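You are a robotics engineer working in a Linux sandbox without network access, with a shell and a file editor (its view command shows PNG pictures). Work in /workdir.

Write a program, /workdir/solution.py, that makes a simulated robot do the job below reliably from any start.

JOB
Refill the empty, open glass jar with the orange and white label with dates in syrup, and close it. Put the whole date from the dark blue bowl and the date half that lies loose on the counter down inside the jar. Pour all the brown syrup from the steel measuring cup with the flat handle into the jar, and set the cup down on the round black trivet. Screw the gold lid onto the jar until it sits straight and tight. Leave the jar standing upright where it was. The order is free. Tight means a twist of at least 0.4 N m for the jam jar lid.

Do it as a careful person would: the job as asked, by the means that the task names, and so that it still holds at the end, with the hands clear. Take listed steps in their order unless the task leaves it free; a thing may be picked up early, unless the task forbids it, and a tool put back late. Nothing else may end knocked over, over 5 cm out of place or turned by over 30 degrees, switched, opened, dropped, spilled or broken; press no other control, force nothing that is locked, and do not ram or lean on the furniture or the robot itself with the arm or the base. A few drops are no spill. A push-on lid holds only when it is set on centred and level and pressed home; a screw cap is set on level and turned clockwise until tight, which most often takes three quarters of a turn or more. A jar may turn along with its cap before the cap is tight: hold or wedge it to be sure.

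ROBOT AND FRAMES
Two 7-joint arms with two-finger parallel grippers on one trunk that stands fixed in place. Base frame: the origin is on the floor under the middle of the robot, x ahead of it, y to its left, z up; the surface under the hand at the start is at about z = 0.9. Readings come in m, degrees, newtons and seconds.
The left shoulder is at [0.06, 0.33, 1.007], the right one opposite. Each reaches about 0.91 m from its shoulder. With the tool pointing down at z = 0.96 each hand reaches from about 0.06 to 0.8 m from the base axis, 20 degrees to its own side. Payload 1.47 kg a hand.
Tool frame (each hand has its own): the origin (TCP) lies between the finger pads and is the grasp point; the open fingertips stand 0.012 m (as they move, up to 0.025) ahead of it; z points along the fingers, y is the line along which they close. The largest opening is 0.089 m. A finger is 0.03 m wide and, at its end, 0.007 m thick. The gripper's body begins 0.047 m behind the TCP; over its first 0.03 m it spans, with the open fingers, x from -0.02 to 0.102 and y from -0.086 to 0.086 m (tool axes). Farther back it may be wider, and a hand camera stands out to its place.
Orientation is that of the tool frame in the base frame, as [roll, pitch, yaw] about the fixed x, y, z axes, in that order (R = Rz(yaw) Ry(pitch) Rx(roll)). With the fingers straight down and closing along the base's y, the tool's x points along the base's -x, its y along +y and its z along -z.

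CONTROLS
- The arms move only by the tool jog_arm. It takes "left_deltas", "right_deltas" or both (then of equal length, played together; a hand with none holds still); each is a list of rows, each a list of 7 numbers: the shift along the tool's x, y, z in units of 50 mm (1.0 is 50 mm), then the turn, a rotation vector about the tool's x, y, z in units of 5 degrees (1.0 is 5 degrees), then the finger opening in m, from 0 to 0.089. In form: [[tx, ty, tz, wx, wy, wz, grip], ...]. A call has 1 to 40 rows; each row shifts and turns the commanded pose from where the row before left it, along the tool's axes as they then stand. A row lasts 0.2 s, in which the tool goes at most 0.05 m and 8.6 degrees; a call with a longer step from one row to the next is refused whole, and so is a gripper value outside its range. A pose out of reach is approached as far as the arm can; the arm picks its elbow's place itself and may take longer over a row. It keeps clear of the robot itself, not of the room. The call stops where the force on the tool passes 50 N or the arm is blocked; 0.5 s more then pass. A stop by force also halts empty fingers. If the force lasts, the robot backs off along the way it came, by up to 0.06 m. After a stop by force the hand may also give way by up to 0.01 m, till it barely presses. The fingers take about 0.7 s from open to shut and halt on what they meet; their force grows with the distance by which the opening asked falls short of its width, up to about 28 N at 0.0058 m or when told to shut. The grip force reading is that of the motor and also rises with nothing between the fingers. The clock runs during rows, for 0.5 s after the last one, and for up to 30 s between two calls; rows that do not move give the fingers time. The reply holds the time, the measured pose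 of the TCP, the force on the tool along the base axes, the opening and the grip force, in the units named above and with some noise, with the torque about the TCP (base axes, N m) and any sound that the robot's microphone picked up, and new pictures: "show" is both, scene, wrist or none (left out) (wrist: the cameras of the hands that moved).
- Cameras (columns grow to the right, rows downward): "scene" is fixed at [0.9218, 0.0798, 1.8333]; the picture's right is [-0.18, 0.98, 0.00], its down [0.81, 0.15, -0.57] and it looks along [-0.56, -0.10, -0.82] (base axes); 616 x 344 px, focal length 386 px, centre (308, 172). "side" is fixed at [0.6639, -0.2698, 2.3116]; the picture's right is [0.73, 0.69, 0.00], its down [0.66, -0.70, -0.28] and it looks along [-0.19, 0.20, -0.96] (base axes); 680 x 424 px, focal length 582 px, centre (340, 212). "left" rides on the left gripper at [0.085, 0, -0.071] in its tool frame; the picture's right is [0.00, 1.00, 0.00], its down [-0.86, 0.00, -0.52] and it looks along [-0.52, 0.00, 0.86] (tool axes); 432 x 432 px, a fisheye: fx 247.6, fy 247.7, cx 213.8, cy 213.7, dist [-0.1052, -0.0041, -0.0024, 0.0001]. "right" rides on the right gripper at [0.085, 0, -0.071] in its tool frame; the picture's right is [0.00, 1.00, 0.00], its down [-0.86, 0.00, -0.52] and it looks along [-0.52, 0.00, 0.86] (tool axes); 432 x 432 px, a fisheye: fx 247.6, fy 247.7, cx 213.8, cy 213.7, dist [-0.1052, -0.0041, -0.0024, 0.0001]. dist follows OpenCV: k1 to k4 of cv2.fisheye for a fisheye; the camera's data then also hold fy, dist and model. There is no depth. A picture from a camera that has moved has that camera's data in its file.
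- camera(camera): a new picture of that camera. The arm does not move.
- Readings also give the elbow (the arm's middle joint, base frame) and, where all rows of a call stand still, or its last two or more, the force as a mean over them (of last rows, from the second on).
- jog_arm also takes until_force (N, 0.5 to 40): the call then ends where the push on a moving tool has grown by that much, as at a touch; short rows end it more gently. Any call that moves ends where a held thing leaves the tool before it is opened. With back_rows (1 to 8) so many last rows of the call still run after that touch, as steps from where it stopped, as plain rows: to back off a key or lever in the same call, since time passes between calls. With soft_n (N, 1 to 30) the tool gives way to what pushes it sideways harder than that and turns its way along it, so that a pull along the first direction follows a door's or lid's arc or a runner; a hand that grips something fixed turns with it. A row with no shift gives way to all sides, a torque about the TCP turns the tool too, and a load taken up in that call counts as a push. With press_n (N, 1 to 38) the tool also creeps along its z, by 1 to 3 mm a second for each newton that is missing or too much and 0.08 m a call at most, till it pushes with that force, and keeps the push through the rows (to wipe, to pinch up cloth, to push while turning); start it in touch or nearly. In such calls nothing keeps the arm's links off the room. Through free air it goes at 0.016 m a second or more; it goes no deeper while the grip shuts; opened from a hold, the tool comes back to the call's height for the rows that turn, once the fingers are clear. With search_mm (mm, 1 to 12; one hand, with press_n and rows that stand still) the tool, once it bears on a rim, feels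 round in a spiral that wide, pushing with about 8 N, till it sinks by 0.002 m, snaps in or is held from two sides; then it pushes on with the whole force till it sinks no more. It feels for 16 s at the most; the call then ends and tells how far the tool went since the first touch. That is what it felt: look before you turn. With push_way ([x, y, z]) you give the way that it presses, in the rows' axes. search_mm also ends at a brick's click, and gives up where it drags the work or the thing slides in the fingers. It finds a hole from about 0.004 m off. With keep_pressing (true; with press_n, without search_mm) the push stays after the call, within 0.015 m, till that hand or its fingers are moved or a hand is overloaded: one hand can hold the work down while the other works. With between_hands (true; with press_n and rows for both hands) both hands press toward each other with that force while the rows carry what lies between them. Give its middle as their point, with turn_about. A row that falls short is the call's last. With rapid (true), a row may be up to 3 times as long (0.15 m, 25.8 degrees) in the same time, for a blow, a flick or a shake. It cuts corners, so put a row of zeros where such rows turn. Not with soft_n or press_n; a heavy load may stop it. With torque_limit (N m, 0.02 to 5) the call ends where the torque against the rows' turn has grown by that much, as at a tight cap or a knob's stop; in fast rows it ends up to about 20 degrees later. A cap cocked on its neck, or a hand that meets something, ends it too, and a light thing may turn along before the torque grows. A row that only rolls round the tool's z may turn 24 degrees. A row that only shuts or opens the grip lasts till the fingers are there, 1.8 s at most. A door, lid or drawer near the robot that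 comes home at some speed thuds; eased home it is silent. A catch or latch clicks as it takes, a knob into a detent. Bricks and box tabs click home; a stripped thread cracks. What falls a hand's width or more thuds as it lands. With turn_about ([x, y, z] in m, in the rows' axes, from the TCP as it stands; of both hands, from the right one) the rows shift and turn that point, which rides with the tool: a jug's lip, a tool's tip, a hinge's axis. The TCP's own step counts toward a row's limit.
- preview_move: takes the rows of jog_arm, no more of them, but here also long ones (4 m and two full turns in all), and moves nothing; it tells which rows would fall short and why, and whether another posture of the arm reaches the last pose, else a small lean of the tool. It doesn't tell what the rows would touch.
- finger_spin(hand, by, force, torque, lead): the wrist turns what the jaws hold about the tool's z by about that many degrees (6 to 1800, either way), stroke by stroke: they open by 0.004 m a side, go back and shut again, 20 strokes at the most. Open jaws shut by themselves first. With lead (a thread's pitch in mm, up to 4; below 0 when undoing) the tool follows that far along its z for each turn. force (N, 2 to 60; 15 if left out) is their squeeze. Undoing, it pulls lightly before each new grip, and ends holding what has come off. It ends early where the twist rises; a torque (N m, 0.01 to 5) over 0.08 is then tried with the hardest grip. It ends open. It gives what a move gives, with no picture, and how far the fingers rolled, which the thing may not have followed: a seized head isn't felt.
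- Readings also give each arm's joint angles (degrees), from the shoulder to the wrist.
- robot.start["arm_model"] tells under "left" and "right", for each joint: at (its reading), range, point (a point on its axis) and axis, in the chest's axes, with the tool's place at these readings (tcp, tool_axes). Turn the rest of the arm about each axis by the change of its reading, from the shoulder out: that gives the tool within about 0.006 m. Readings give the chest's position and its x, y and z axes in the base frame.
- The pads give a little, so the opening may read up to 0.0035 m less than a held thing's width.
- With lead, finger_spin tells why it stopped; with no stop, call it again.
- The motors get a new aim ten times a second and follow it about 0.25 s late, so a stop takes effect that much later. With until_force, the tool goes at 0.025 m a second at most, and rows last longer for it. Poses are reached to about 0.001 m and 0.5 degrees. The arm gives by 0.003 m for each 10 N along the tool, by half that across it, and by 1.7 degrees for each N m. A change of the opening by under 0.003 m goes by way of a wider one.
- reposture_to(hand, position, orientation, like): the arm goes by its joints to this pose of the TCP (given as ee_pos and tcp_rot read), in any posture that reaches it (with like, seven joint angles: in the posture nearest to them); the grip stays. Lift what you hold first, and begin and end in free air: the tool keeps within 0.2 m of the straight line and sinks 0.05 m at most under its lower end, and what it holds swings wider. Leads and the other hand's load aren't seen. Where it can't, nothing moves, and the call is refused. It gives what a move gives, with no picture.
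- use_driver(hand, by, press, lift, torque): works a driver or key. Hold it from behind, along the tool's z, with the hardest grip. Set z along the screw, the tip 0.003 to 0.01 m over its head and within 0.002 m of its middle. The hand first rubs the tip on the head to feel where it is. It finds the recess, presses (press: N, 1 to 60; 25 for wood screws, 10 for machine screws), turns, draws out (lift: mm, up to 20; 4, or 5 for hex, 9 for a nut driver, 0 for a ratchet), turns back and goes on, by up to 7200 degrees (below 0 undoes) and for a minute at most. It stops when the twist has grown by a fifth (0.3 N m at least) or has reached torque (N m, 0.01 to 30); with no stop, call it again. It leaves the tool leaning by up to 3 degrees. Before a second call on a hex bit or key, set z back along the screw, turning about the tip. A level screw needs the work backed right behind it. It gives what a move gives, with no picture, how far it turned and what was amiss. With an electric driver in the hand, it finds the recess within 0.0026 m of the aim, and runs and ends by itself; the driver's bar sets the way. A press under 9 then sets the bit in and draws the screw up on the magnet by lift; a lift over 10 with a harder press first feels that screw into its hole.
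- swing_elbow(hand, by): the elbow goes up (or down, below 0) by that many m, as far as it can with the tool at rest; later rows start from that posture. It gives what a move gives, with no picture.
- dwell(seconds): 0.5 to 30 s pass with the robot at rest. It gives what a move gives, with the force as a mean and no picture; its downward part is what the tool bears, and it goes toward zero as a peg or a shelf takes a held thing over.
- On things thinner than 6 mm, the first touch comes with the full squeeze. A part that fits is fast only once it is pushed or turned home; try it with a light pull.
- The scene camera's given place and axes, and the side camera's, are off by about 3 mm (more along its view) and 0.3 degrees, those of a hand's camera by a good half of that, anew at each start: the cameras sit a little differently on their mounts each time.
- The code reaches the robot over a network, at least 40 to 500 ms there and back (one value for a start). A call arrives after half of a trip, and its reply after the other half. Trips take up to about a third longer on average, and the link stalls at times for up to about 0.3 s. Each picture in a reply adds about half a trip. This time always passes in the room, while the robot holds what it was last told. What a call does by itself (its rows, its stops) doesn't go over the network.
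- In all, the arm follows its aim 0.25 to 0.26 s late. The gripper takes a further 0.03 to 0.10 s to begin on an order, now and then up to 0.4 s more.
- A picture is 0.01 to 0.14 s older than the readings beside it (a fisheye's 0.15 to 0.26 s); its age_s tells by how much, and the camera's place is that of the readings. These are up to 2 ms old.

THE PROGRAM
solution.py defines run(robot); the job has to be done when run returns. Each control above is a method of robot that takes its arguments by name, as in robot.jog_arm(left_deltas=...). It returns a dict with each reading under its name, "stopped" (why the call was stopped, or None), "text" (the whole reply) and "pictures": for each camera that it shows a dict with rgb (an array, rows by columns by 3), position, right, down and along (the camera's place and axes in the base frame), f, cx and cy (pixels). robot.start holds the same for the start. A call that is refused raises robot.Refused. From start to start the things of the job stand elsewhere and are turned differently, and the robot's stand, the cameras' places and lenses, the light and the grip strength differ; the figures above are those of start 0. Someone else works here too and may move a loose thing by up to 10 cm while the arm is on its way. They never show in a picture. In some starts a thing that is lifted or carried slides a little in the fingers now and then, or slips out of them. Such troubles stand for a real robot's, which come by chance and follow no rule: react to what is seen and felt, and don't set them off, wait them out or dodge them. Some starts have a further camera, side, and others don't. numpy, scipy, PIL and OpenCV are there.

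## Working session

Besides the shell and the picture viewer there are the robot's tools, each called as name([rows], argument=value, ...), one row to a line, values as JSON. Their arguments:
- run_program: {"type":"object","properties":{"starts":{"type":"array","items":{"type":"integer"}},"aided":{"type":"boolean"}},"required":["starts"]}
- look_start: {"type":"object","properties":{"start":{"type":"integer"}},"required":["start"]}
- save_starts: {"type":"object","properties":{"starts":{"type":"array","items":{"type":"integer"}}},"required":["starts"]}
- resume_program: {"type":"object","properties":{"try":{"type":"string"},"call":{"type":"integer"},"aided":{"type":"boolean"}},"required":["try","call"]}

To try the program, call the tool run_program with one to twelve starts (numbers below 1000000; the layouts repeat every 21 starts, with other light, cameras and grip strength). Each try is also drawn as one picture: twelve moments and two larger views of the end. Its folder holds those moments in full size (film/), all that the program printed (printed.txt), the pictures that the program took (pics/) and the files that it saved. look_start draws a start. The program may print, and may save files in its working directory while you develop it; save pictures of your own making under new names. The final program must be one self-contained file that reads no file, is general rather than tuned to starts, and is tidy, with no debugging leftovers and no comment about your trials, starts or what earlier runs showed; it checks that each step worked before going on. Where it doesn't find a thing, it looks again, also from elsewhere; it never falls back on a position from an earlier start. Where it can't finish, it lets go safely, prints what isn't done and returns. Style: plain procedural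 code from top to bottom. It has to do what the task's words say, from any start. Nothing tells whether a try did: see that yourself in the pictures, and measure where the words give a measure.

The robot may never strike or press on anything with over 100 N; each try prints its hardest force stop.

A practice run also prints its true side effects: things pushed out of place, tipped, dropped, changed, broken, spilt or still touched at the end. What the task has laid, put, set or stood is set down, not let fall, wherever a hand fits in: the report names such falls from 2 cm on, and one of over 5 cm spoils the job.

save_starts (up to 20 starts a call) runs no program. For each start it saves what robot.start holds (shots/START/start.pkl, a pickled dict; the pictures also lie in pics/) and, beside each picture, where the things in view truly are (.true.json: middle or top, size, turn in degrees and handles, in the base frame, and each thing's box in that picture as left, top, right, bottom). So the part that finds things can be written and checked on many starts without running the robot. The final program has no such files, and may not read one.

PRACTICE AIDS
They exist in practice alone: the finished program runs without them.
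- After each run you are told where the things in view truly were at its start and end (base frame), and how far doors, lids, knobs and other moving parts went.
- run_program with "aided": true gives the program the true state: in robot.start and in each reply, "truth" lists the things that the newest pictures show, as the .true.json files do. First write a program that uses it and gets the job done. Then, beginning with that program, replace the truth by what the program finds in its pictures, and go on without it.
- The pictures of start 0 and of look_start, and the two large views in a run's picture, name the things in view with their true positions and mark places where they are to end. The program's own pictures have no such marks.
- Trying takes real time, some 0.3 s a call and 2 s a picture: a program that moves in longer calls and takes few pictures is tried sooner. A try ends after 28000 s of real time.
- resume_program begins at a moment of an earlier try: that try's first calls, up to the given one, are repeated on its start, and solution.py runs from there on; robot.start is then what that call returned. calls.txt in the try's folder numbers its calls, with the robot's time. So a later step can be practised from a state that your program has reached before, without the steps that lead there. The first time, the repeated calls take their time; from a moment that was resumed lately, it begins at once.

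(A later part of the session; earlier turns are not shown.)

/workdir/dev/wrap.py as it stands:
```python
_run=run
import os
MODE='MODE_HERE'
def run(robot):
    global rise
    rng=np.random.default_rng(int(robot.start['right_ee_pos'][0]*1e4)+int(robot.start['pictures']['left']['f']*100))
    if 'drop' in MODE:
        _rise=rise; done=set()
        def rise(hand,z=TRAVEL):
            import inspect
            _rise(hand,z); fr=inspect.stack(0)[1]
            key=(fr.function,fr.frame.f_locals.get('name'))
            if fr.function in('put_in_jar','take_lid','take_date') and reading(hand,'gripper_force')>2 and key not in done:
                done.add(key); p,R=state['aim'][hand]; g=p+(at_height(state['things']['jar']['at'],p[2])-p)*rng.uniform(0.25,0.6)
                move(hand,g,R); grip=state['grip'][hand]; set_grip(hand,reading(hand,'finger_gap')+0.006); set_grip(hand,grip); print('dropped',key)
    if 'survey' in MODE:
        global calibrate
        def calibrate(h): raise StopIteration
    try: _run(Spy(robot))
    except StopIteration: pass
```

run_program(starts=[2101,2124,2146,2168,2214,2237,2262,2284,2328,2350], aided=true)

```text
start 2101: the program ran to its end; ended at 29 s after 20 calls; force stops 0; side effects: none; picture: runs/015_start2101/film.png
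truly, at the start (base frame, m): date middle [0.743, -0.108, 0.916], turned -90.0 degrees; orange marmalade jar middle [0.328, -0.02, 0.951], turned -32.0 degrees; date half middle [0.489, -0.144, 0.906], turned 143.0 degrees; measuring cup middle [0.418, -0.363, 0.926], turned -158.0 degrees; trivet middle [0.43, 0.148, 0.909], turned 3.0 degrees; jam jar lid middle [0.39, -0.15, 0.907], turned -90.0 degrees
truly, at the end (base frame, m): date middle [0.743, -0.108, 0.916], turned -90.0 degrees; orange marmalade jar middle [0.328, -0.02, 0.951], turned -32.0 degrees; date half middle [0.489, -0.144, 0.906], turned 143.0 degrees; measuring cup middle [0.418, -0.363, 0.926], turned -158.0 degrees; trivet middle [0.43, 0.148, 0.909], turned 3.0 degrees; jam jar lid middle [0.39, -0.15, 0.907], turned -90.0 degrees; spatula middle [0.4, 0.509, 0.904], turned -90.0 degrees; apple middle [0.625, 0.535, 0.933], turned 10.0 degrees; apple middle [0.65, 0.44, 0.933], turned -40.0 degrees
truly, parts that move: pressure key slides from 0 (shut) to 2 (open) mm: -0 at the start, -0 to -0 on the way, -0 at the end; steam key slides from 0 (shut) to 2 (open) mm: -0 at the start, -0 to -0 on the way, -0 at the end; stop key slides from 0 (shut) to 2 (open) mm: -0 at the start, -0 to -0 on the way, -0 at the end; simmer key slides from 0 (shut) to 2 (open) mm: -0 at the start, -0 to -0 on the way, -0 at the end; minutes dial turns from 0 (shut) to 270 (open) degrees: 0 at the start, 0 to 0 on the way, 0 at the end; warm key slides from 0 (shut) to 2 (open) mm: -0 at the start, -0 to -0 on the way, -0 at the end

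start 2124: the program ran to its end; ended at 27 s after 21 calls; force stops 0; side effects: none; picture: runs/015_start2124/film.png
truly, at the start (base frame, m): date middle [0.693, -0.058, 0.916], turned -90.0 degrees; orange marmalade jar middle [0.351, 0.067, 0.951], turned -65.0 degrees; date half middle [0.278, 0.175, 0.906], turned -13.0 degrees; measuring cup middle [0.459, -0.341, 0.926], turned -129.0 degrees; trivet middle [0.461, 0.251, 0.909], turned -107.0 degrees; jam jar lid middle [0.34, -0.1, 0.907], turned -90.0 degrees
truly, at the end (base frame, m): date middle [0.693, -0.058, 0.916], turned -90.0 degrees; orange marmalade jar middle [0.351, 0.067, 0.951], turned -65.0 degrees; date half middle [0.278, 0.175, 0.906], turned -13.0 degrees; measuring cup middle [0.459, -0.341, 0.926], turned -129.0 degrees; trivet middle [0.461, 0.251, 0.909], turned -107.0 degrees; spatula middle [0.35, 0.559, 0.904], turned -90.0 degrees; jam jar lid middle [0.34, -0.1, 0.907], turned -90.0 degrees; apple middle [0.575, 0.585, 0.933], turned 10.0 degrees; apple middle [0.6, 0.49, 0.933], turned -40.0 degrees
truly, parts that move: pressure key slides from 0 (shut) to 2 (open) mm: -0 at the start, -0 to -0 on the way, -0 at the end; steam key slides from 0 (shut) to 2 (open) mm: -0 at the start, -0 to -0 on the way, -0 at the end; stop key slides from 0 (shut) to 2 (open) mm: -0 at the start, -0 to -0 on the way, -0 at the end; simmer key slides from 0 (shut) to 2 (open) mm: -0 at the start, -0 to -0 on the way, -0 at the end; minutes dial turns from 0 (shut) to 270 (open) degrees: 0 at the start, 0 to 0 on the way, 0 at the end; warm key slides from 0 (shut) to 2 (open) mm: -0 at the start, -0 to -0 on the way, -0 at the end

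start 2146: the program ran to its end; ended at 26 s after 20 calls; force stops 0; side effects: none; picture: runs/015_start2146/film.png
truly, at the start (base frame, m): date middle [0.693, -0.058, 0.916], turned -90.0 degrees; orange marmalade jar middle [0.298, 0.024, 0.951], turned 56.0 degrees; date half middle [0.473, -0.127, 0.906], turned 89.0 degrees; measuring cup middle [0.316, -0.413, 0.926], turned -160.0 degrees; trivet middle [0.398, 0.285, 0.909], turned 29.0 degrees; jam jar lid middle [0.34, -0.1, 0.907], turned -90.0 degrees; pressure key middle [0.709, -0.336, 1.053], slid to -0.0 (shut 0.0, open 0.002)
truly, at the end (base frame, m): date middle [0.693, -0.058, 0.916], turned -90.0 degrees; orange marmalade jar middle [0.298, 0.024, 0.951], turned 56.0 degrees; date half middle [0.473, -0.127, 0.906], turned 89.0 degrees; measuring cup middle [0.316, -0.413, 0.926], turned -160.0 degrees; trivet middle [0.398, 0.285, 0.909], turned 29.0 degrees; spatula middle [0.35, 0.559, 0.904], turned -90.0 degrees; jam jar lid middle [0.34, -0.1, 0.907], turned -90.0 degrees; apple middle [0.575, 0.585, 0.933], turned 10.0 degrees; apple middle [0.6, 0.49, 0.933], turned -40.0 degrees
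truly, parts that move: pressure key slides from 0 (shut) to 2 (open) mm: -0 at the start, -0 to -0 on the way, -0 at the end; steam key slides from 0 (shut) to 2 (open) mm: -0 at the start, -0 to -0 on the way, -0 at the end; minutes dial turns from 0 (shut) to 270 (open) degrees: 0 at the start, 0 to 0 on the way, 0 at the end; stop key slides from 0 (shut) to 2 (open) mm: -0 at the start, -0 to -0 on the way, -0 at the end; simmer key slides from 0 (shut) to 2 (open) mm: -0 at the start, -0 to -0 on the way, -0 at the end; warm key slides from 0 (shut) to 2 (open) mm: -0 at the start, -0 to -0 on the way, -0 at the end

start 2168: the program ran to its end; ended at 27 s after 21 calls; force stops 0; side effects: none; picture: runs/015_start2168/film.png
truly, at the start (base frame, m): date middle [0.643, -0.008, 0.916], turned -90.0 degrees; orange marmalade jar middle [0.401, 0.132, 0.951], turned -5.0 degrees; date half middle [0.268, 0.107, 0.906], turned 54.0 degrees; measuring cup middle [0.339, -0.191, 0.926], turned -57.0 degrees; trivet middle [0.28, 0.311, 0.909], turned 164.0 degrees; jam jar lid middle [0.29, -0.05, 0.907], turned -90.0 degrees
truly, at the end (base frame, m): date middle [0.643, -0.008, 0.916], turned -90.0 degrees; orange marmalade jar middle [0.401, 0.132, 0.951], turned -5.0 degrees; date half middle [0.268, 0.107, 0.906], turned 54.0 degrees; measuring cup middle [0.339, -0.191, 0.926], turned -57.0 degrees; trivet middle [0.28, 0.311, 0.909], turned 164.0 degrees; spatula middle [0.3, 0.609, 0.904], turned -90.0 degrees; jam jar lid middle [0.29, -0.05, 0.907], turned -90.0 degrees; apple middle [0.55, 0.54, 0.933], turned -40.0 degrees; apple middle [0.525, 0.635, 0.933], turned 10.0 degrees; oats dish middle [0.595, 0.45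, 0.923], turned -90.0 degrees; apple middle [0.63, 0.61, 0.933], turned -90.0 degrees
truly, parts that move: dial turns from 0 (shut) to 355 (open) degrees: 0 at the start, 0 to 0 on the way, 0 at the end; pressure key slides from 0 (shut) to 2 (open) mm: -0 at the start, -0 to -0 on the way, -0 at the end; steam key slides from 0 (shut) to 2 (open) mm: -0 at the start, -0 to -0 on the way, -0 at the end; stop key slides from 0 (shut) to 2 (open) mm: -0 at the start, -0 to -0 on the way, -0 at the end; simmer key slides from 0 (shut) to 2 (open) mm: -0 at the start, -0 to -0 on the way, -0 at the end; warm key slides from 0 (shut) to 2 (open) mm: -0 at the start, -0 to -0 on the way, -0 at the end; minutes dial turns from 0 (shut) to 270 (open) degrees: 0 at the start, 0 to 0 on the way, 0 at the end; start key slides from 0 (shut) to 2 (open) mm: -0 at the start, -0 to -0 on the way, -0 at the end

start 2214: the program ran to its end; ended at 26 s after 20 calls; force stops 0; side effects: none; picture: runs/015_start2214/film.png
truly, at the start (base frame, m): date middle [0.743, -0.058, 0.916], turned -90.0 degrees; orange marmalade jar middle [0.405, -0.198, 0.951], turned -162.0 degrees; date half middle [0.5, 0.102, 0.906], turned 121.0 degrees; measuring cup middle [0.519, -0.339, 0.926], turned 9.0 degrees; trivet middle [0.513, 0.263, 0.909], turned 19.0 degrees; jam jar lid middle [0.39, -0.1, 0.907], turned -90.0 degrees
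truly, at the end (base frame, m): date middle [0.743, -0.058, 0.916], turned -90.0 degrees; orange marmalade jar middle [0.405, -0.198, 0.951], turned -162.0 degrees; date half middle [0.5, 0.102, 0.906], turned 121.0 degrees; measuring cup middle [0.519, -0.339, 0.926], turned 9.0 degrees; trivet middle [0.513, 0.263, 0.909], turned 19.0 degrees; spatula middle [0.4, 0.559, 0.904], turned -90.0 degrees; jam jar lid middle [0.39, -0.1, 0.907], turned -90.0 degrees; apple middle [0.625, 0.585, 0.933], turned 10.0 degrees; apple middle [0.65, 0.49, 0.933], turned -40.0 degrees
truly, parts that move: pressure key slides from 0 (shut) to 2 (open) mm: -0 at the start, -0 to -0 on the way, -0 at the end; minutes dial turns from 0 (shut) to 270 (open) degrees: 0 at the start, 0 to 0 on the way, 0 at the end; steam key slides from 0 (shut) to 2 (open) mm: -0 at the start, -0 to -0 on the way, -0 at the end; stop key slides from 0 (shut) to 2 (open) mm: -0 at the start, -0 to -0 on the way, -0 at the end; simmer key slides from 0 (shut) to 2 (open) mm: -0 at the start, -0 to -0 on the way, -0 at the end; warm key slides from 0 (shut) to 2 (open) mm: -0 at the start, -0 to -0 on the way, -0 at the end

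start 2237: the program ran to its end; ended at 29 s after 21 calls; force stops 0; side effects: none; picture: runs/015_start2237/film.png
truly, at the start (base frame, m): date middle [0.693, -0.008, 0.916], turned -90.0 degrees; orange marmalade jar middle [0.375, 0.1, 0.951], turned 42.0 degrees; date half middle [0.504, 0.027, 0.906], turned 156.0 degrees; measuring cup middle [0.387, -0.356, 0.926], turned -117.0 degrees; trivet middle [0.44, 0.316, 0.909], turned -59.0 degrees; jam jar lid middle [0.34, -0.05, 0.907], turned -90.0 degrees
truly, at the end (base frame, m): date middle [0.693, -0.008, 0.916], turned -90.0 degrees; orange marmalade jar middle [0.375, 0.1, 0.951], turned 42.0 degrees; date half middle [0.504, 0.027, 0.906], turned 156.0 degrees; measuring cup middle [0.387, -0.356, 0.926], turned -117.0 degrees; trivet middle [0.44, 0.316, 0.909], turned -59.0 degrees; spatula middle [0.35, 0.609, 0.904], turned -90.0 degrees; jam jar lid middle [0.34, -0.05, 0.907], turned -90.0 degrees; apple middle [0.6, 0.54, 0.933], turned -40.0 degrees; apple middle [0.575, 0.635, 0.933], turned 10.0 degrees
truly, parts that move: dial turns from 0 (shut) to 355 (open) degrees: 0 at the start, 0 to 0 on the way, 0 at the end; pressure key slides from 0 (shut) to 2 (open) mm: -0 at the start, -0 to -0 on the way, -0 at the end; simmer key slides from 0 (shut) to 2 (open) mm: -0 at the start, -0 to -0 on the way, -0 at the end; warm key slides from 0 (shut) to 2 (open) mm: -0 at the start, -0 to -0 on the way, -0 at the end; minutes dial turns from 0 (shut) to 270 (open) degrees: 0 at the start, 0 to 0 on the way, 0 at the end; start key slides from 0 (shut) to 2 (open) mm: -0 at the start, -0 to -0 on the way, -0 at the end; steam key slides from 0 (shut)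 to 2 (open) mm: -0 at the start, -0 to -0 on the way, -0 at the end; stop key slides from 0 (shut) to 2 (open) mm: -0 at the start, -0 to -0 on the way, -0 at the end

start 2262: the program ran to its end; ended at 25 s after 20 calls; force stops 0; side effects: none; picture: runs/015_start2262/film.png
truly, at the start (base frame, m): date middle [0.693, -0.108, 0.916], turned -90.0 degrees; orange marmalade jar middle [0.335, 0.011, 0.951], turned -97.0 degrees; date half middle [0.479, 0.025, 0.906], turned -69.0 degrees; measuring cup middle [0.485, -0.462, 0.926], turned -34.0 degrees; trivet middle [0.417, 0.214, 0.909], turned -54.0 degrees; jam jar lid middle [0.34, -0.15, 0.907], turned -90.0 degrees
truly, at the end (base frame, m): date middle [0.693, -0.108, 0.916], turned -90.0 degrees; orange marmalade jar middle [0.335, 0.011, 0.951], turned -97.0 degrees; date half middle [0.479, 0.025, 0.906], turned -69.0 degrees; measuring cup middle [0.485, -0.462, 0.926], turned -34.0 degrees; trivet middle [0.417, 0.214, 0.909], turned -54.0 degrees; jam jar lid middle [0.34, -0.15, 0.907], turned -90.0 degrees; spatula middle [0.35, 0.509, 0.904], turned -90.0 degrees; apple middle [0.575, 0.535, 0.933], turned 10.0 degrees; apple middle [0.6, 0.44, 0.933], turned -40.0 degrees
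truly, parts that move: pressure key slides from 0 (shut) to 2 (open) mm: -0 at the start, -0 to -0 on the way, -0 at the end; minutes dial turns from 0 (shut) to 270 (open) degrees: 0 at the start, 0 to 0 on the way, 0 at the end; steam key slides from 0 (shut) to 2 (open) mm: -0 at the start, -0 to -0 on the way, -0 at the end; stop key slides from 0 (shut) to 2 (open) mm: -0 at the start, -0 to -0 on the way, -0 at the end; simmer key slides from 0 (shut) to 2 (open) mm: -0 at the start, -0 to -0 on the way, -0 at the end

start 2284: the program ran to its end; ended at 28 s after 20 calls; force stops 0; side effects: none; picture: runs/015_start2284/film.png
truly, at the start (base frame, m): date middle [0.643, -0.058, 0.916], turned -90.0 degrees; orange marmalade jar middle [0.397, -0.037, 0.951], turned 67.0 degrees; date half middle [0.3, -0.03, 0.906], turned -75.0 degrees; measuring cup middle [0.388, -0.275, 0.926], turned 99.0 degrees; trivet middle [0.314, 0.279, 0.909], turned -152.0 degrees; jam jar lid middle [0.29, -0.1, 0.907], turned -90.0 degrees
truly, at the end (base frame, m): date middle [0.643, -0.058, 0.916], turned -90.0 degrees; orange marmalade jar middle [0.397, -0.037, 0.951], turned 67.0 degrees; date half middle [0.3, -0.03, 0.906], turned -75.0 degrees; measuring cup middle [0.388, -0.275, 0.926], turned 99.0 degrees; trivet middle [0.314, 0.279, 0.909], turned -152.0 degrees; jam jar lid middle [0.29, -0.1, 0.907], turned -90.0 degrees; spatula middle [0.3, 0.559, 0.904], turned -90.0 degrees; apple middle [0.525, 0.585, 0.933], turned 10.0 degrees; apple middle [0.55, 0.49, 0.933], turned -40.0 degrees; oats dish middle [0.595, 0.4, 0.923], turned -90.0 degrees; apple middle [0.63, 0.56, 0.933], turned -90.0 degrees
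truly, parts that move: dial turns from 0 (shut) to 355 (open) degrees: 0 at the start, 0 to 0 on the way, 0 at the end; minutes dial turns from 0 (shut) to 270 (open) degrees: 0 at the start, 0 to 0 on the way, 0 at the end; pressure key slides from 0 (shut) to 2 (open) mm: -0 at the start, -0 to -0 on the way, -0 at the end; steam key slides from 0 (shut) to 2 (open) mm: -0 at the start, -0 to -0 on the way, -0 at the end; stop key slides from 0 (shut) to 2 (open) mm: -0 at the start, -0 to -0 on the way, -0 at the end; simmer key slides from 0 (shut) to 2 (open) mm: -0 at the start, -0 to -0 on the way, -0 at the end; warm key slides from 0 (shut) to 2 (open) mm: -0 at the start, -0 to -0 on the way, -0 at the end

start 2328: the program ran to its end; ended at 26 s after 20 calls; force stops 0; side effects: none; picture: runs/015_start2328/film.png
truly, at the start (base frame, m): date middle [0.743, -0.108, 0.916], turned -90.0 degrees; orange marmalade jar middle [0.428, -0.267, 0.951], turned -144.0 degrees; date half middle [0.471, -0.054, 0.906], turned -3.0 degrees; measuring cup middle [0.528, -0.394, 0.926], turned -3.0 degrees; trivet middle [0.389, 0.17, 0.909], turned 23.0 degrees; jam jar lid middle [0.39, -0.15, 0.907], turned -90.0 degrees
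truly, at the end (base frame, m): date middle [0.743, -0.108, 0.916], turned -90.0 degrees; orange marmalade jar middle [0.428, -0.267, 0.951], turned -144.0 degrees; date half middle [0.471, -0.054, 0.906], turned -3.0 degrees; measuring cup middle [0.528, -0.394, 0.926], turned -3.0 degrees; trivet middle [0.389, 0.17, 0.909], turned 23.0 degrees; jam jar lid middle [0.39, -0.15, 0.907], turned -90.0 degrees; spatula middle [0.4, 0.509, 0.904], turned -90.0 degrees; apple middle [0.625, 0.535, 0.933], turned 10.0 degrees; apple middle [0.65, 0.44, 0.933], turned -40.0 degrees
truly, parts that move: minutes dial turns from 0 (shut) to 270 (open) degrees: 0 at the start, 0 to 0 on the way, 0 at the end; pressure key slides from 0 (shut) to 2 (open) mm: -0 at the start, -0 to -0 on the way, -0 at the end; steam key slides from 0 (shut) to 2 (open) mm: -0 at the start, -0 to -0 on the way, -0 at the end; stop key slides from 0 (shut) to 2 (open) mm: -0 at the start, -0 to -0 on the way, -0 at the end; simmer key slides from 0 (shut) to 2 (open) mm: -0 at the start, -0 to -0 on the way, -0 at the end; warm key slides from 0 (shut) to 2 (open) mm: -0 at the start, -0 to -0 on the way, -0 at the end

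start 2350: the program ran to its end; ended at 35 s after 20 calls; force stops 0; side effects: none; picture: runs/015_start2350/film.png
truly, at the start (base frame, m): date middle [0.743, -0.058, 0.916], turned -90.0 degrees; orange marmalade jar middle [0.43, -0.003, 0.951], turned -113.0 degrees; date half middle [0.546, 0.153, 0.906], turned 49.0 degrees; measuring cup middle [0.425, -0.311, 0.926], turned 105.0 degrees; trivet middle [0.369, 0.168, 0.909], turned 163.0 degrees; jam jar lid middle [0.39, -0.1, 0.907], turned -90.0 degrees
truly, at the end (base frame, m): date middle [0.743, -0.058, 0.916], turned -90.0 degrees; orange marmalade jar middle [0.43, -0.003, 0.951], turned -113.0 degrees; date half middle [0.546, 0.153, 0.906], turned 49.0 degrees; measuring cup middle [0.425, -0.311, 0.926], turned 105.0 degrees; trivet middle [0.369, 0.168, 0.909], turned 163.0 degrees; spatula middle [0.4, 0.559, 0.904], turned -90.0 degrees; jam jar lid middle [0.39, -0.1, 0.907], turned -90.0 degrees; apple middle [0.625, 0.585, 0.933], turned 10.0 degrees; apple middle [0.65, 0.49, 0.933], turned -40.0 degrees
truly, parts that move: pressure key slides from 0 (shut) to 2 (open) mm: -0 at the start, -0 to -0 on the way, -0 at the end; minutes dial turns from 0 (shut) to 270 (open) degrees: 0 at the start, 0 to 0 on the way, 0 at the end; steam key slides from 0 (shut) to 2 (open) mm: -0 at the start, -0 to -0 on the way, -0 at the end; stop key slides from 0 (shut) to 2 (open) mm: -0 at the start, -0 to -0 on the way, -0 at the end; simmer key slides from 0 (shut) to 2 (open) mm: -0 at the start, -0 to -0 on the way, -0 at the end; warm key slides from 0 (shut) to 2 (open) mm: -0 at the start, -0 to -0 on the way, -0 at the end
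```

```bash
cd /workdir; ls dev runs; cat dev/build.sh; wc -l dev/p*.py
```

```text
dev:
aid.py
base.py
build.sh
cam.py
common.py
data.py
e1.py
e2.py
e3.py
e4.py
e5.py
e6.py
e7.py
kin.py
lg.sh
mont.py
p1_motion.py
p2_vision.py
p2b_looking.py
p3_job.py
stub.py
t_col.py
t_crop.py
t_crop2.py
t_crop3.py
t_inhand.py
t_lean.py
t_ortho.py
t_plan.py
t_plan2.py
t_plan3.py
t_vis.py
t_vis2.py
wrap.py

runs:
002_start0
003_start0
004_start0
005_start0
006_start0
007_start0
008_start0
009_start0
010_start0
011_start0
012_start1
012_start2
012_start3
012_start4
012_start5
012_start6
012_start7
012_start8
013_start1
013_start4
013_start6
013_start7
014_start1030
014_start2047
014_start23
014_start3011
014_start4045
014_start5012
015_start2101
015_start2124
015_start2146
015_start2168
015_start2214
015_start2237
015_start2262
015_start2284
015_start2328
015_start2350
#!/bin/bash
# build.sh stub|spy|final [mode]
cd /workdir/dev
case $1 in
 stub) cat p1_motion.py p2b_looking.py p3_job.py aid.py stub.py wrap.py | sed "s/MODE_HERE/$2/" > ../solution.py;;
 spy) cat p1_motion.py p2_vision.py p2b_looking.py p3_job.py aid.py wrap.py | sed "s/MODE_HERE/$2/" > ../solution.py;;
 final) cat p1_motion.py p2_vision.py p2b_looking.py p3_job.py > ../solution.py;;
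esac
python3 -m py_compile ../solution.py; wc -l ../solution.py
  332 dev/p1_motion.py
  109 dev/p2_vision.py
   75 dev/p2b_looking.py
  372 dev/p3_job.py
  888 total
```

```bash
cd /workdir/dev; cat p1_motion.py
```

```text
"""Refill the jar with dates in syrup and screw its lid on."""
import cv2
import numpy as np
from scipy import ndimage
from scipy.optimize import least_squares
from scipy.spatial.transform import Rotation

# Lengths are in metres and angles in degrees; heights are in the base frame.
COUNTER = 0.9
TRAVEL = COUNTER + 0.175
RADIUS = {"jar": 0.036, "lid": 0.0305, "cup": 0.039, "trivet": 0.09, "bowl": 0.069,
          "date": 0.021, "date half": 0.017}
TOP = {"jar": COUNTER + 0.103, "lid": COUNTER + 0.014, "cup": COUNTER + 0.052,
       "trivet": COUNTER + 0.018, "bowl": COUNTER + 0.038,
       "date": COUNTER + 0.019, "date half": COUNTER + 0.011}
# Seen from above: the outline's half length and half width, a colour, and the radii between which it shows.
OUTLINE = {"trivet": (0.089, 0.089, "grey", 0.08, 0.088), "bowl": (0.069, 0.069, "blue", 0.038, 0.062),
           "cup": (0.039, 0.039, "grey", 0.031, 0.037), "jar": (0.0255, 0.0255, "brown", 0.0, 0.036),
           "lid": (0.03, 0.03, "gold", 0.0, 0.027), "date": (0.021, 0.012, "dark red", 0.0, 0.01),
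           "date half": (0.017, 0.012, "brown", 0.0, 0.011)}
BOWL_FLOOR = 0.006
HANDLE_END = 0.126
HOVER = 0.035
HOLD_LEAN = 76.0
FULL_TILT = 112
STROKE = 72
DATE_GAP = 0.038
LID_GAP = 0.076
WIDE_OPEN = 0.089
CAMERA_IN_HAND = np.array([0.085, 0.0, -0.071])
RIM_IN_HAND = np.array([0.0, 0.0, -0.002])
UP = np.array([0.0, 0.0, 1.0])
SIDE = {"left": 1.0, "right": -1.0}
OTHER = {"left": "right", "right": "left"}

# Balls (x, y, z, radius in the tool frame) that cover the hand behind its fingers.
HAND_BALLS = np.array([
    [0, 0.03, -0.068, 0.026], [0, -0.03, -0.068, 0.026], [0, 0.02, -0.11, 0.035],
    [0, -0.02, -0.11, 0.035], [0, 0, -0.16, 0.05], [0, 0, -0.21, 0.042], [0, 0, -0.26, 0.044],
    [0.094, 0, -0.084, 0.021], [0.06, 0, -0.106, 0.012],
    [-0.043, 0, -0.088, 0.017], [-0.043, 0, -0.108, 0.017]])

state = {}


# ---------------------------------------------------------------- geometry

def heading(azimuth):
    """Level unit vector."""
    return np.array([np.cos(np.radians(azimuth)), np.sin(np.radians(azimuth)), 0.0])


def azimuth_of(vector):
    return float(np.degrees(np.arctan2(vector[1], vector[0])))


def at_height(point, z):
    return np.array([point[0], point[1], z])


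def apart(a, b):
    """Distance between two places as seen from above."""
    return float(np.hypot(a[0] - b[0], a[1] - b[1]))


def turned(axis, angle):
    return Rotation.from_rotvec(np.radians(angle) * np.asarray(axis, float)).as_matrix()


def tool_axes(azimuth, lean=0.0):
    """Fingers down, the camera's side toward azimuth, the fingers swung toward that side by lean."""
    side = heading(azimuth)
    return np.column_stack([side, np.cross(-UP, side), -UP]) @ turned([0, 1, 0], lean)


def camera_side(axes):
    return azimuth_of(np.cross(UP, axes[:, 1]))


def tip_ahead(gap):
    """How far the fingertips stand ahead of the TCP."""
    return float(np.interp(gap, [0.025, 0.045, 0.061, 0.075, 0.089], [0.025, 0.0237, 0.0212, 0.0177, 0.0125]))


# ---------------------------------------------------------------- arm model and planning

def shoulder(hand):
    start = state["robot"].start
    return np.array(start["chest position"]) + start["arm_model"][hand]["point"][0]


def outward(hand, point):
    return azimuth_of(at_height(point, 0) - shoulder(hand))


def arm_chain(hand, joints):
    """TCP, tool axes, joint points and joint axes for each row of joint angles."""
    start = state["robot"].start
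    model = start["arm_model"][hand]
    turn = np.tile(np.transpose(start["chest axes"]), (len(joints), 1, 1))
    shift = np.tile(start["chest position"], (len(joints), 1))
    points, axes = [], []
    for i in range(7):
        point = np.array(model["point"][i])
        axis = np.array(model["axis"][i]) / np.linalg.norm(model["axis"][i])
        points.append(turn @ point + shift)
        axes.append(turn @ axis)
        turn = turn @ Rotation.from_rotvec(np.radians(joints[:, i, None] - model["at"][i]) * axis).as_matrix()
        shift = points[-1] - turn @ point
    return (turn @ model["tcp"] + shift, turn @ np.transpose(model["tool_axes"]),
            np.stack(points, 1), np.stack(axes, 1))


def follow(hand, joints, place, axes, rounds=4, free=np.ones(7)):
    """Take each row of joint angles to its pose by the least joint motion; also gives the miss."""
    joints = np.array(joints, float)
    for _ in range(rounds):
        tcp, tool, points, spins = arm_chain(hand, joints)
        error = np.hstack([place - tcp, 0.3 * Rotation.from_matrix(axes @ tool.transpose(0, 2, 1)).as_rotvec()])
        effect = np.concatenate([np.cross(spins, tcp[:, None] - points), 0.3 * spins], 2) * free[:, None]
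        weights = np.linalg.solve(effect.transpose(0, 2, 1) @ effect + 1e-4 * np.eye(6), error[..., None])
        change = np.degrees(effect @ weights)[..., 0]
        joints += change / np.maximum(1, np.abs(change).max(1, keepdims=True) / 25)
    return joints, np.linalg.norm(error, axis=1)


def ease(hand, joints):
    """Degrees left before a joint's end, a stretched elbow or a straight or folded wrist."""
    low, high = np.array(state["robot"].start["arm_model"][hand]["range"]).T
    low[3], high[3], low[5], high[5] = 22.0, 172.0, 5.0, 160.0
    return np.minimum(joints - low, high - joints).min(1)


def postures(hand, poses):
    """Elbow-up postures for each pose, and how easy each is (below zero: out of reach)."""
    seeds = np.array([[-swivel, -5, swivel, 95, wrist, 90, 0]
                      for swivel in (0, -35, 35) for wrist in (0, -110, 110)], float)
    joints = np.tile(seeds, (len(poses), 1))
    places = np.repeat([place for place, _ in poses], len(seeds), 0)
    axes = np.repeat([axes for _, axes in poses], len(seeds), 0)
    joints[:, 0] -= SIDE[hand] * np.array([outward(hand, wrist) for wrist in places - 0.25 * axes[:, :, 2]])
    _, tool, _, spins = arm_chain(hand, joints)
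    roll = Rotation.from_matrix(axes @ tool.transpose(0, 2, 1)).as_quat()
    joints[:, 6] = 2 * np.degrees(np.arctan2((roll[:, :3] * spins[:, 6]).sum(1), roll[:, 3]))
    joints, miss = follow(hand, joints, places, axes, 24, np.array([1, 1, 0, 1, 1, 1, 1.0]))
    joints = (joints + 180) % 360 - 180
    value = np.minimum(ease(hand, joints), 35) * (1 - np.abs(joints[:, 2]) / 350)
    raised = arm_chain(hand, joints)[2][:, 3, 2] > shoulder(hand)[2] + 0.08
    value[(miss > 0.001) | ~raised] = -100
    return joints.reshape(len(poses), -1, 7), value.reshape(len(poses), -1)


def best_postures(hand, poses):
    joints, value = postures(hand, poses)
    return joints[np.arange(len(poses)), value.argmax(1)], value.max(1)


def arm_balls(hand, joints, gap):
    """Centres (one set for each row of joint angles) and radii of balls that cover the arm."""
    fingers = [[x, side * (gap / 2 + y), z + tip_ahead(gap), radius] for side in (-1, 1)
               for x, y, z, radius in ((0.008, 0.004, -0.008, 0.008), (-0.008, 0.004, -0.008, 0.008),
                                       (0, 0.004, -0.035, 0.015), (0, 0.025, -0.075, 0.02))]
    balls = np.vstack([fingers, HAND_BALLS])
    tcp, tool, points, _ = arm_chain(hand, joints)
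    on_hand = tcp[:, None] + balls[:, :3] @ tool.transpose(0, 2, 1)
    forearm = np.linspace(points[:, 5], points[:, 3], 6, axis=1)
    return np.concatenate([on_hand, forearm], 1), np.r_[balls[:, 3], 0.05, np.full(5, 0.075)]


def posts(without=()):
    """The known things and the robot's own columns as upright cylinders: x, y, radius, top."""
    found = [[*shoulder(hand)[:2], 0.075, shoulder(hand)[2] + 0.1] for hand in SIDE] + [[0, 0, 0.05, 2.0]]
    for name, thing in state["things"].items():
        if name in without:
            continue
        found.append([*thing["at"][:2], RADIUS[name], thing["at"][2]])
        if name == "cup":
            found += [[*(thing["at"] + along * heading(thing["turn"]))[:2], 0.015, thing["at"][2]]
                      for along in np.linspace(0.05, HANDLE_END - 0.01, 4)]
    return np.array(found)


def clearance(centres, radii, without=()):
    """Least distance from each set of balls to the things, leaving out the named ones."""
    post = posts(without)
    beside = np.linalg.norm(centres[:, :, None, :2] - post[:, :2], axis=3) - post[:, 2]
    above = centres[:, :, None, 2] - post[:, 3]
    distance = np.where((beside > 0) & (above > 0), np.hypot(beside, above), np.maximum(beside, above))
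    return (distance - radii[:, None]).min((1, 2))


def choose_pose(hand, poses, gap, without=(), costs=0.0):
    """Of the poses, the one that is easiest to reach and clearest of other things, with its value."""
    joints, value = best_postures(hand, poses)
    _, value_above = best_postures(hand, [(place + HOVER * UP, axes) for place, axes in poses])
    value = np.minimum(value, value_above)
    room = clearance(*arm_balls(hand, joints, gap), without)
    total = np.where((value > 4) & (room > 0), value + 1200 * np.minimum(room, 0.03) - costs, -np.inf)
    return poses[total.argmax()], total.max()


def leaning_out(hand, place, axes, angle):
    """The tool swung away from its shoulder, which lengthens the reach."""
    return turned(np.cross(heading(outward(hand, place)), UP), angle) @ axes


def lifted(hand, place, axes, z=TRAVEL):
    """The pose at height z above another, leaning out as far as the arm needs to reach it."""
    poses = [(at_height(place, z), leaning_out(hand, place, axes, lean)) for lean in range(0, 31, 3)]
    joints, value = best_postures(hand, poses)
    return poses[np.argmax((value > 0) & (joints[:, 3] > 35))]


# ---------------------------------------------------------------- moving

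def reading(hand, name):
    return np.array(state["reply"][f"{hand}_{name}"], float)


def pose(hand):
    return reading(hand, "ee_pos"), Rotation.from_euler("xyz", reading(hand, "tcp_rot"), degrees=True).as_matrix()


def jog(hand, rows, **options):
    """Play rows; tells whether all of them were carried out."""
    for first in range(0, len(rows), 40):
        reply = state["robot"].jog_arm(**{f"{hand}_deltas": rows[first:first + 40]}, **options)
        state["reply"] = reply
        cut_short = bool(reply["stopped"]) or "out of reach" in reply["text"]
        if cut_short or "press_n" in options:
            state["aim"][hand] = pose(hand)
        if cut_short:
            return False
    return True


def still_rows(hand, count):
    return [[0.0] * 6 + [state["grip"][hand]]] * count


def glide(hand, poses, step=0.03, turn=7.0, rest=1, **options):
    """Take the tool through the poses along straight lines; tells whether it got to the last."""
    place, axes = state["aim"][hand]
    rows = []
    for goal, goal_axes in poses:
        spin = Rotation.from_matrix(axes.T @ goal_axes).as_rotvec()
        count = int(np.ceil(max(np.linalg.norm(goal - place) / step, np.degrees(np.linalg.norm(spin)) / turn, 1)))
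        for _ in range(count):
            shift = axes.T @ (goal - place) / count
            rows.append([*(shift / 0.05).tolist(), *(np.degrees(spin) / count / 5).tolist(), state["grip"][hand]])
            axes = axes @ Rotation.from_rotvec(spin / count).as_matrix()
        place = goal
    state["aim"][hand] = (place, axes)
    return jog(hand, rows + still_rows(hand, rest), **options)


def move(hand, place, axes=None, **options):
    """A straight move that has to arrive."""
    axes = state["aim"][hand][1] if axes is None else axes
    if not glide(hand, [(place, axes)], **options):
        raise RuntimeError(f"the {hand} hand did not get where it should")


def move_exactly(hand, place, axes, **options):
    """A straight move, and small ones after it for what the arm is still off by."""
    move(hand, place, axes, rest=2, **options)
    for allowed in (0.0008, 0.0012):
        miss = place - pose(hand)[0]
        if np.linalg.norm(miss) > allowed:
            state["aim"][hand] = (place - 0.8 * miss, axes)
            move(hand, place, axes, rest=2)


def feel_down(hand, z, force=3.0, step=0.004):
    """Lower the tool to height z at most; tells whether it touched something."""
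    place, axes = state["aim"][hand]
    return not glide(hand, [(at_height(place, z), axes)], step=step, until_force=force)


def set_grip(hand, gap):
    state["grip"][hand] = float(np.clip(gap, 0, WIDE_OPEN))
    jog(hand, still_rows(hand, 3))


def rise(hand, z=TRAVEL):
    """Straight up to height z, slowly at first."""
    place, axes = state["aim"][hand]
    if place[2] < z - 0.005:
        first = [(at_height(place, min(z, place[2] + height)), axes) for height in (0.004, 0.014, HOVER)]
        if not glide(hand, first + [lifted(hand, place, axes, z)], step=0.025, turn=4, rest=0):
            raise RuntimeError(f"the {hand} hand was stopped on its way up")


def swing(hand, joints):
    """Go to a posture by the joints; tells whether the arm found a way."""
    tcp, tool, _, _ = arm_chain(hand, joints[None])
    try:
        state["reply"] = state["robot"].reposture_to(
            hand=hand, position=tcp[0].tolist(), like=joints.tolist(),
            orientation=Rotation.from_matrix(tool[0]).as_euler("xyz", degrees=True).tolist())
    except state["robot"].Refused:
        return False
    state["aim"][hand] = (tcp[0], tool[0])
    if state["reply"]["stopped"]:
        state["aim"][hand] = pose(hand)
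        raise RuntimeError(f"the {hand} arm was stopped: {state['reply']['stopped']}")
    return True


def travel(hand, place, axes, joints=None):
    """Go over the things to a pose in free air, and arrive with the elbow up."""
    if joints is None:
        joints, value = (found[0] for found in best_postures(hand, [(place, axes)]))
        if value < 0:
            raise RuntimeError(f"the {hand} hand cannot reach that far")
    rise(hand)
    now = reading(hand, "joint angles")
    tcps, tools, _, _ = arm_chain(hand, np.linspace(now, joints, 11))
    sag = TRAVEL - tcps[:, 2].min()
    bulge = tcps[:, 0].max() - max(tcps[0, 0], tcps[-1, 0])
    if sag > 0.015 or bulge > 0.03 or not swing(hand, joints):
        halfway = (tcps[0] + tcps[-1]) / 2 + 0.05 * UP
        between = follow(hand, [(now + joints) / 2], halfway, tools[5], 10)[0][0]
        if not (swing(hand, between) and swing(hand, joints)):
            raise RuntimeError(f"the {hand} arm finds no way")


def park(hand):
    """Take the hand out of the other one's way, with its camera on the work."""
    place = shoulder(hand) + [0.27, 0.17 * SIDE[hand], 0.23]
    if np.linalg.norm(place - pose(hand)[0]) > 0.01:
        travel(hand, place, tool_axes(90 * SIDE[hand], -10))
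```

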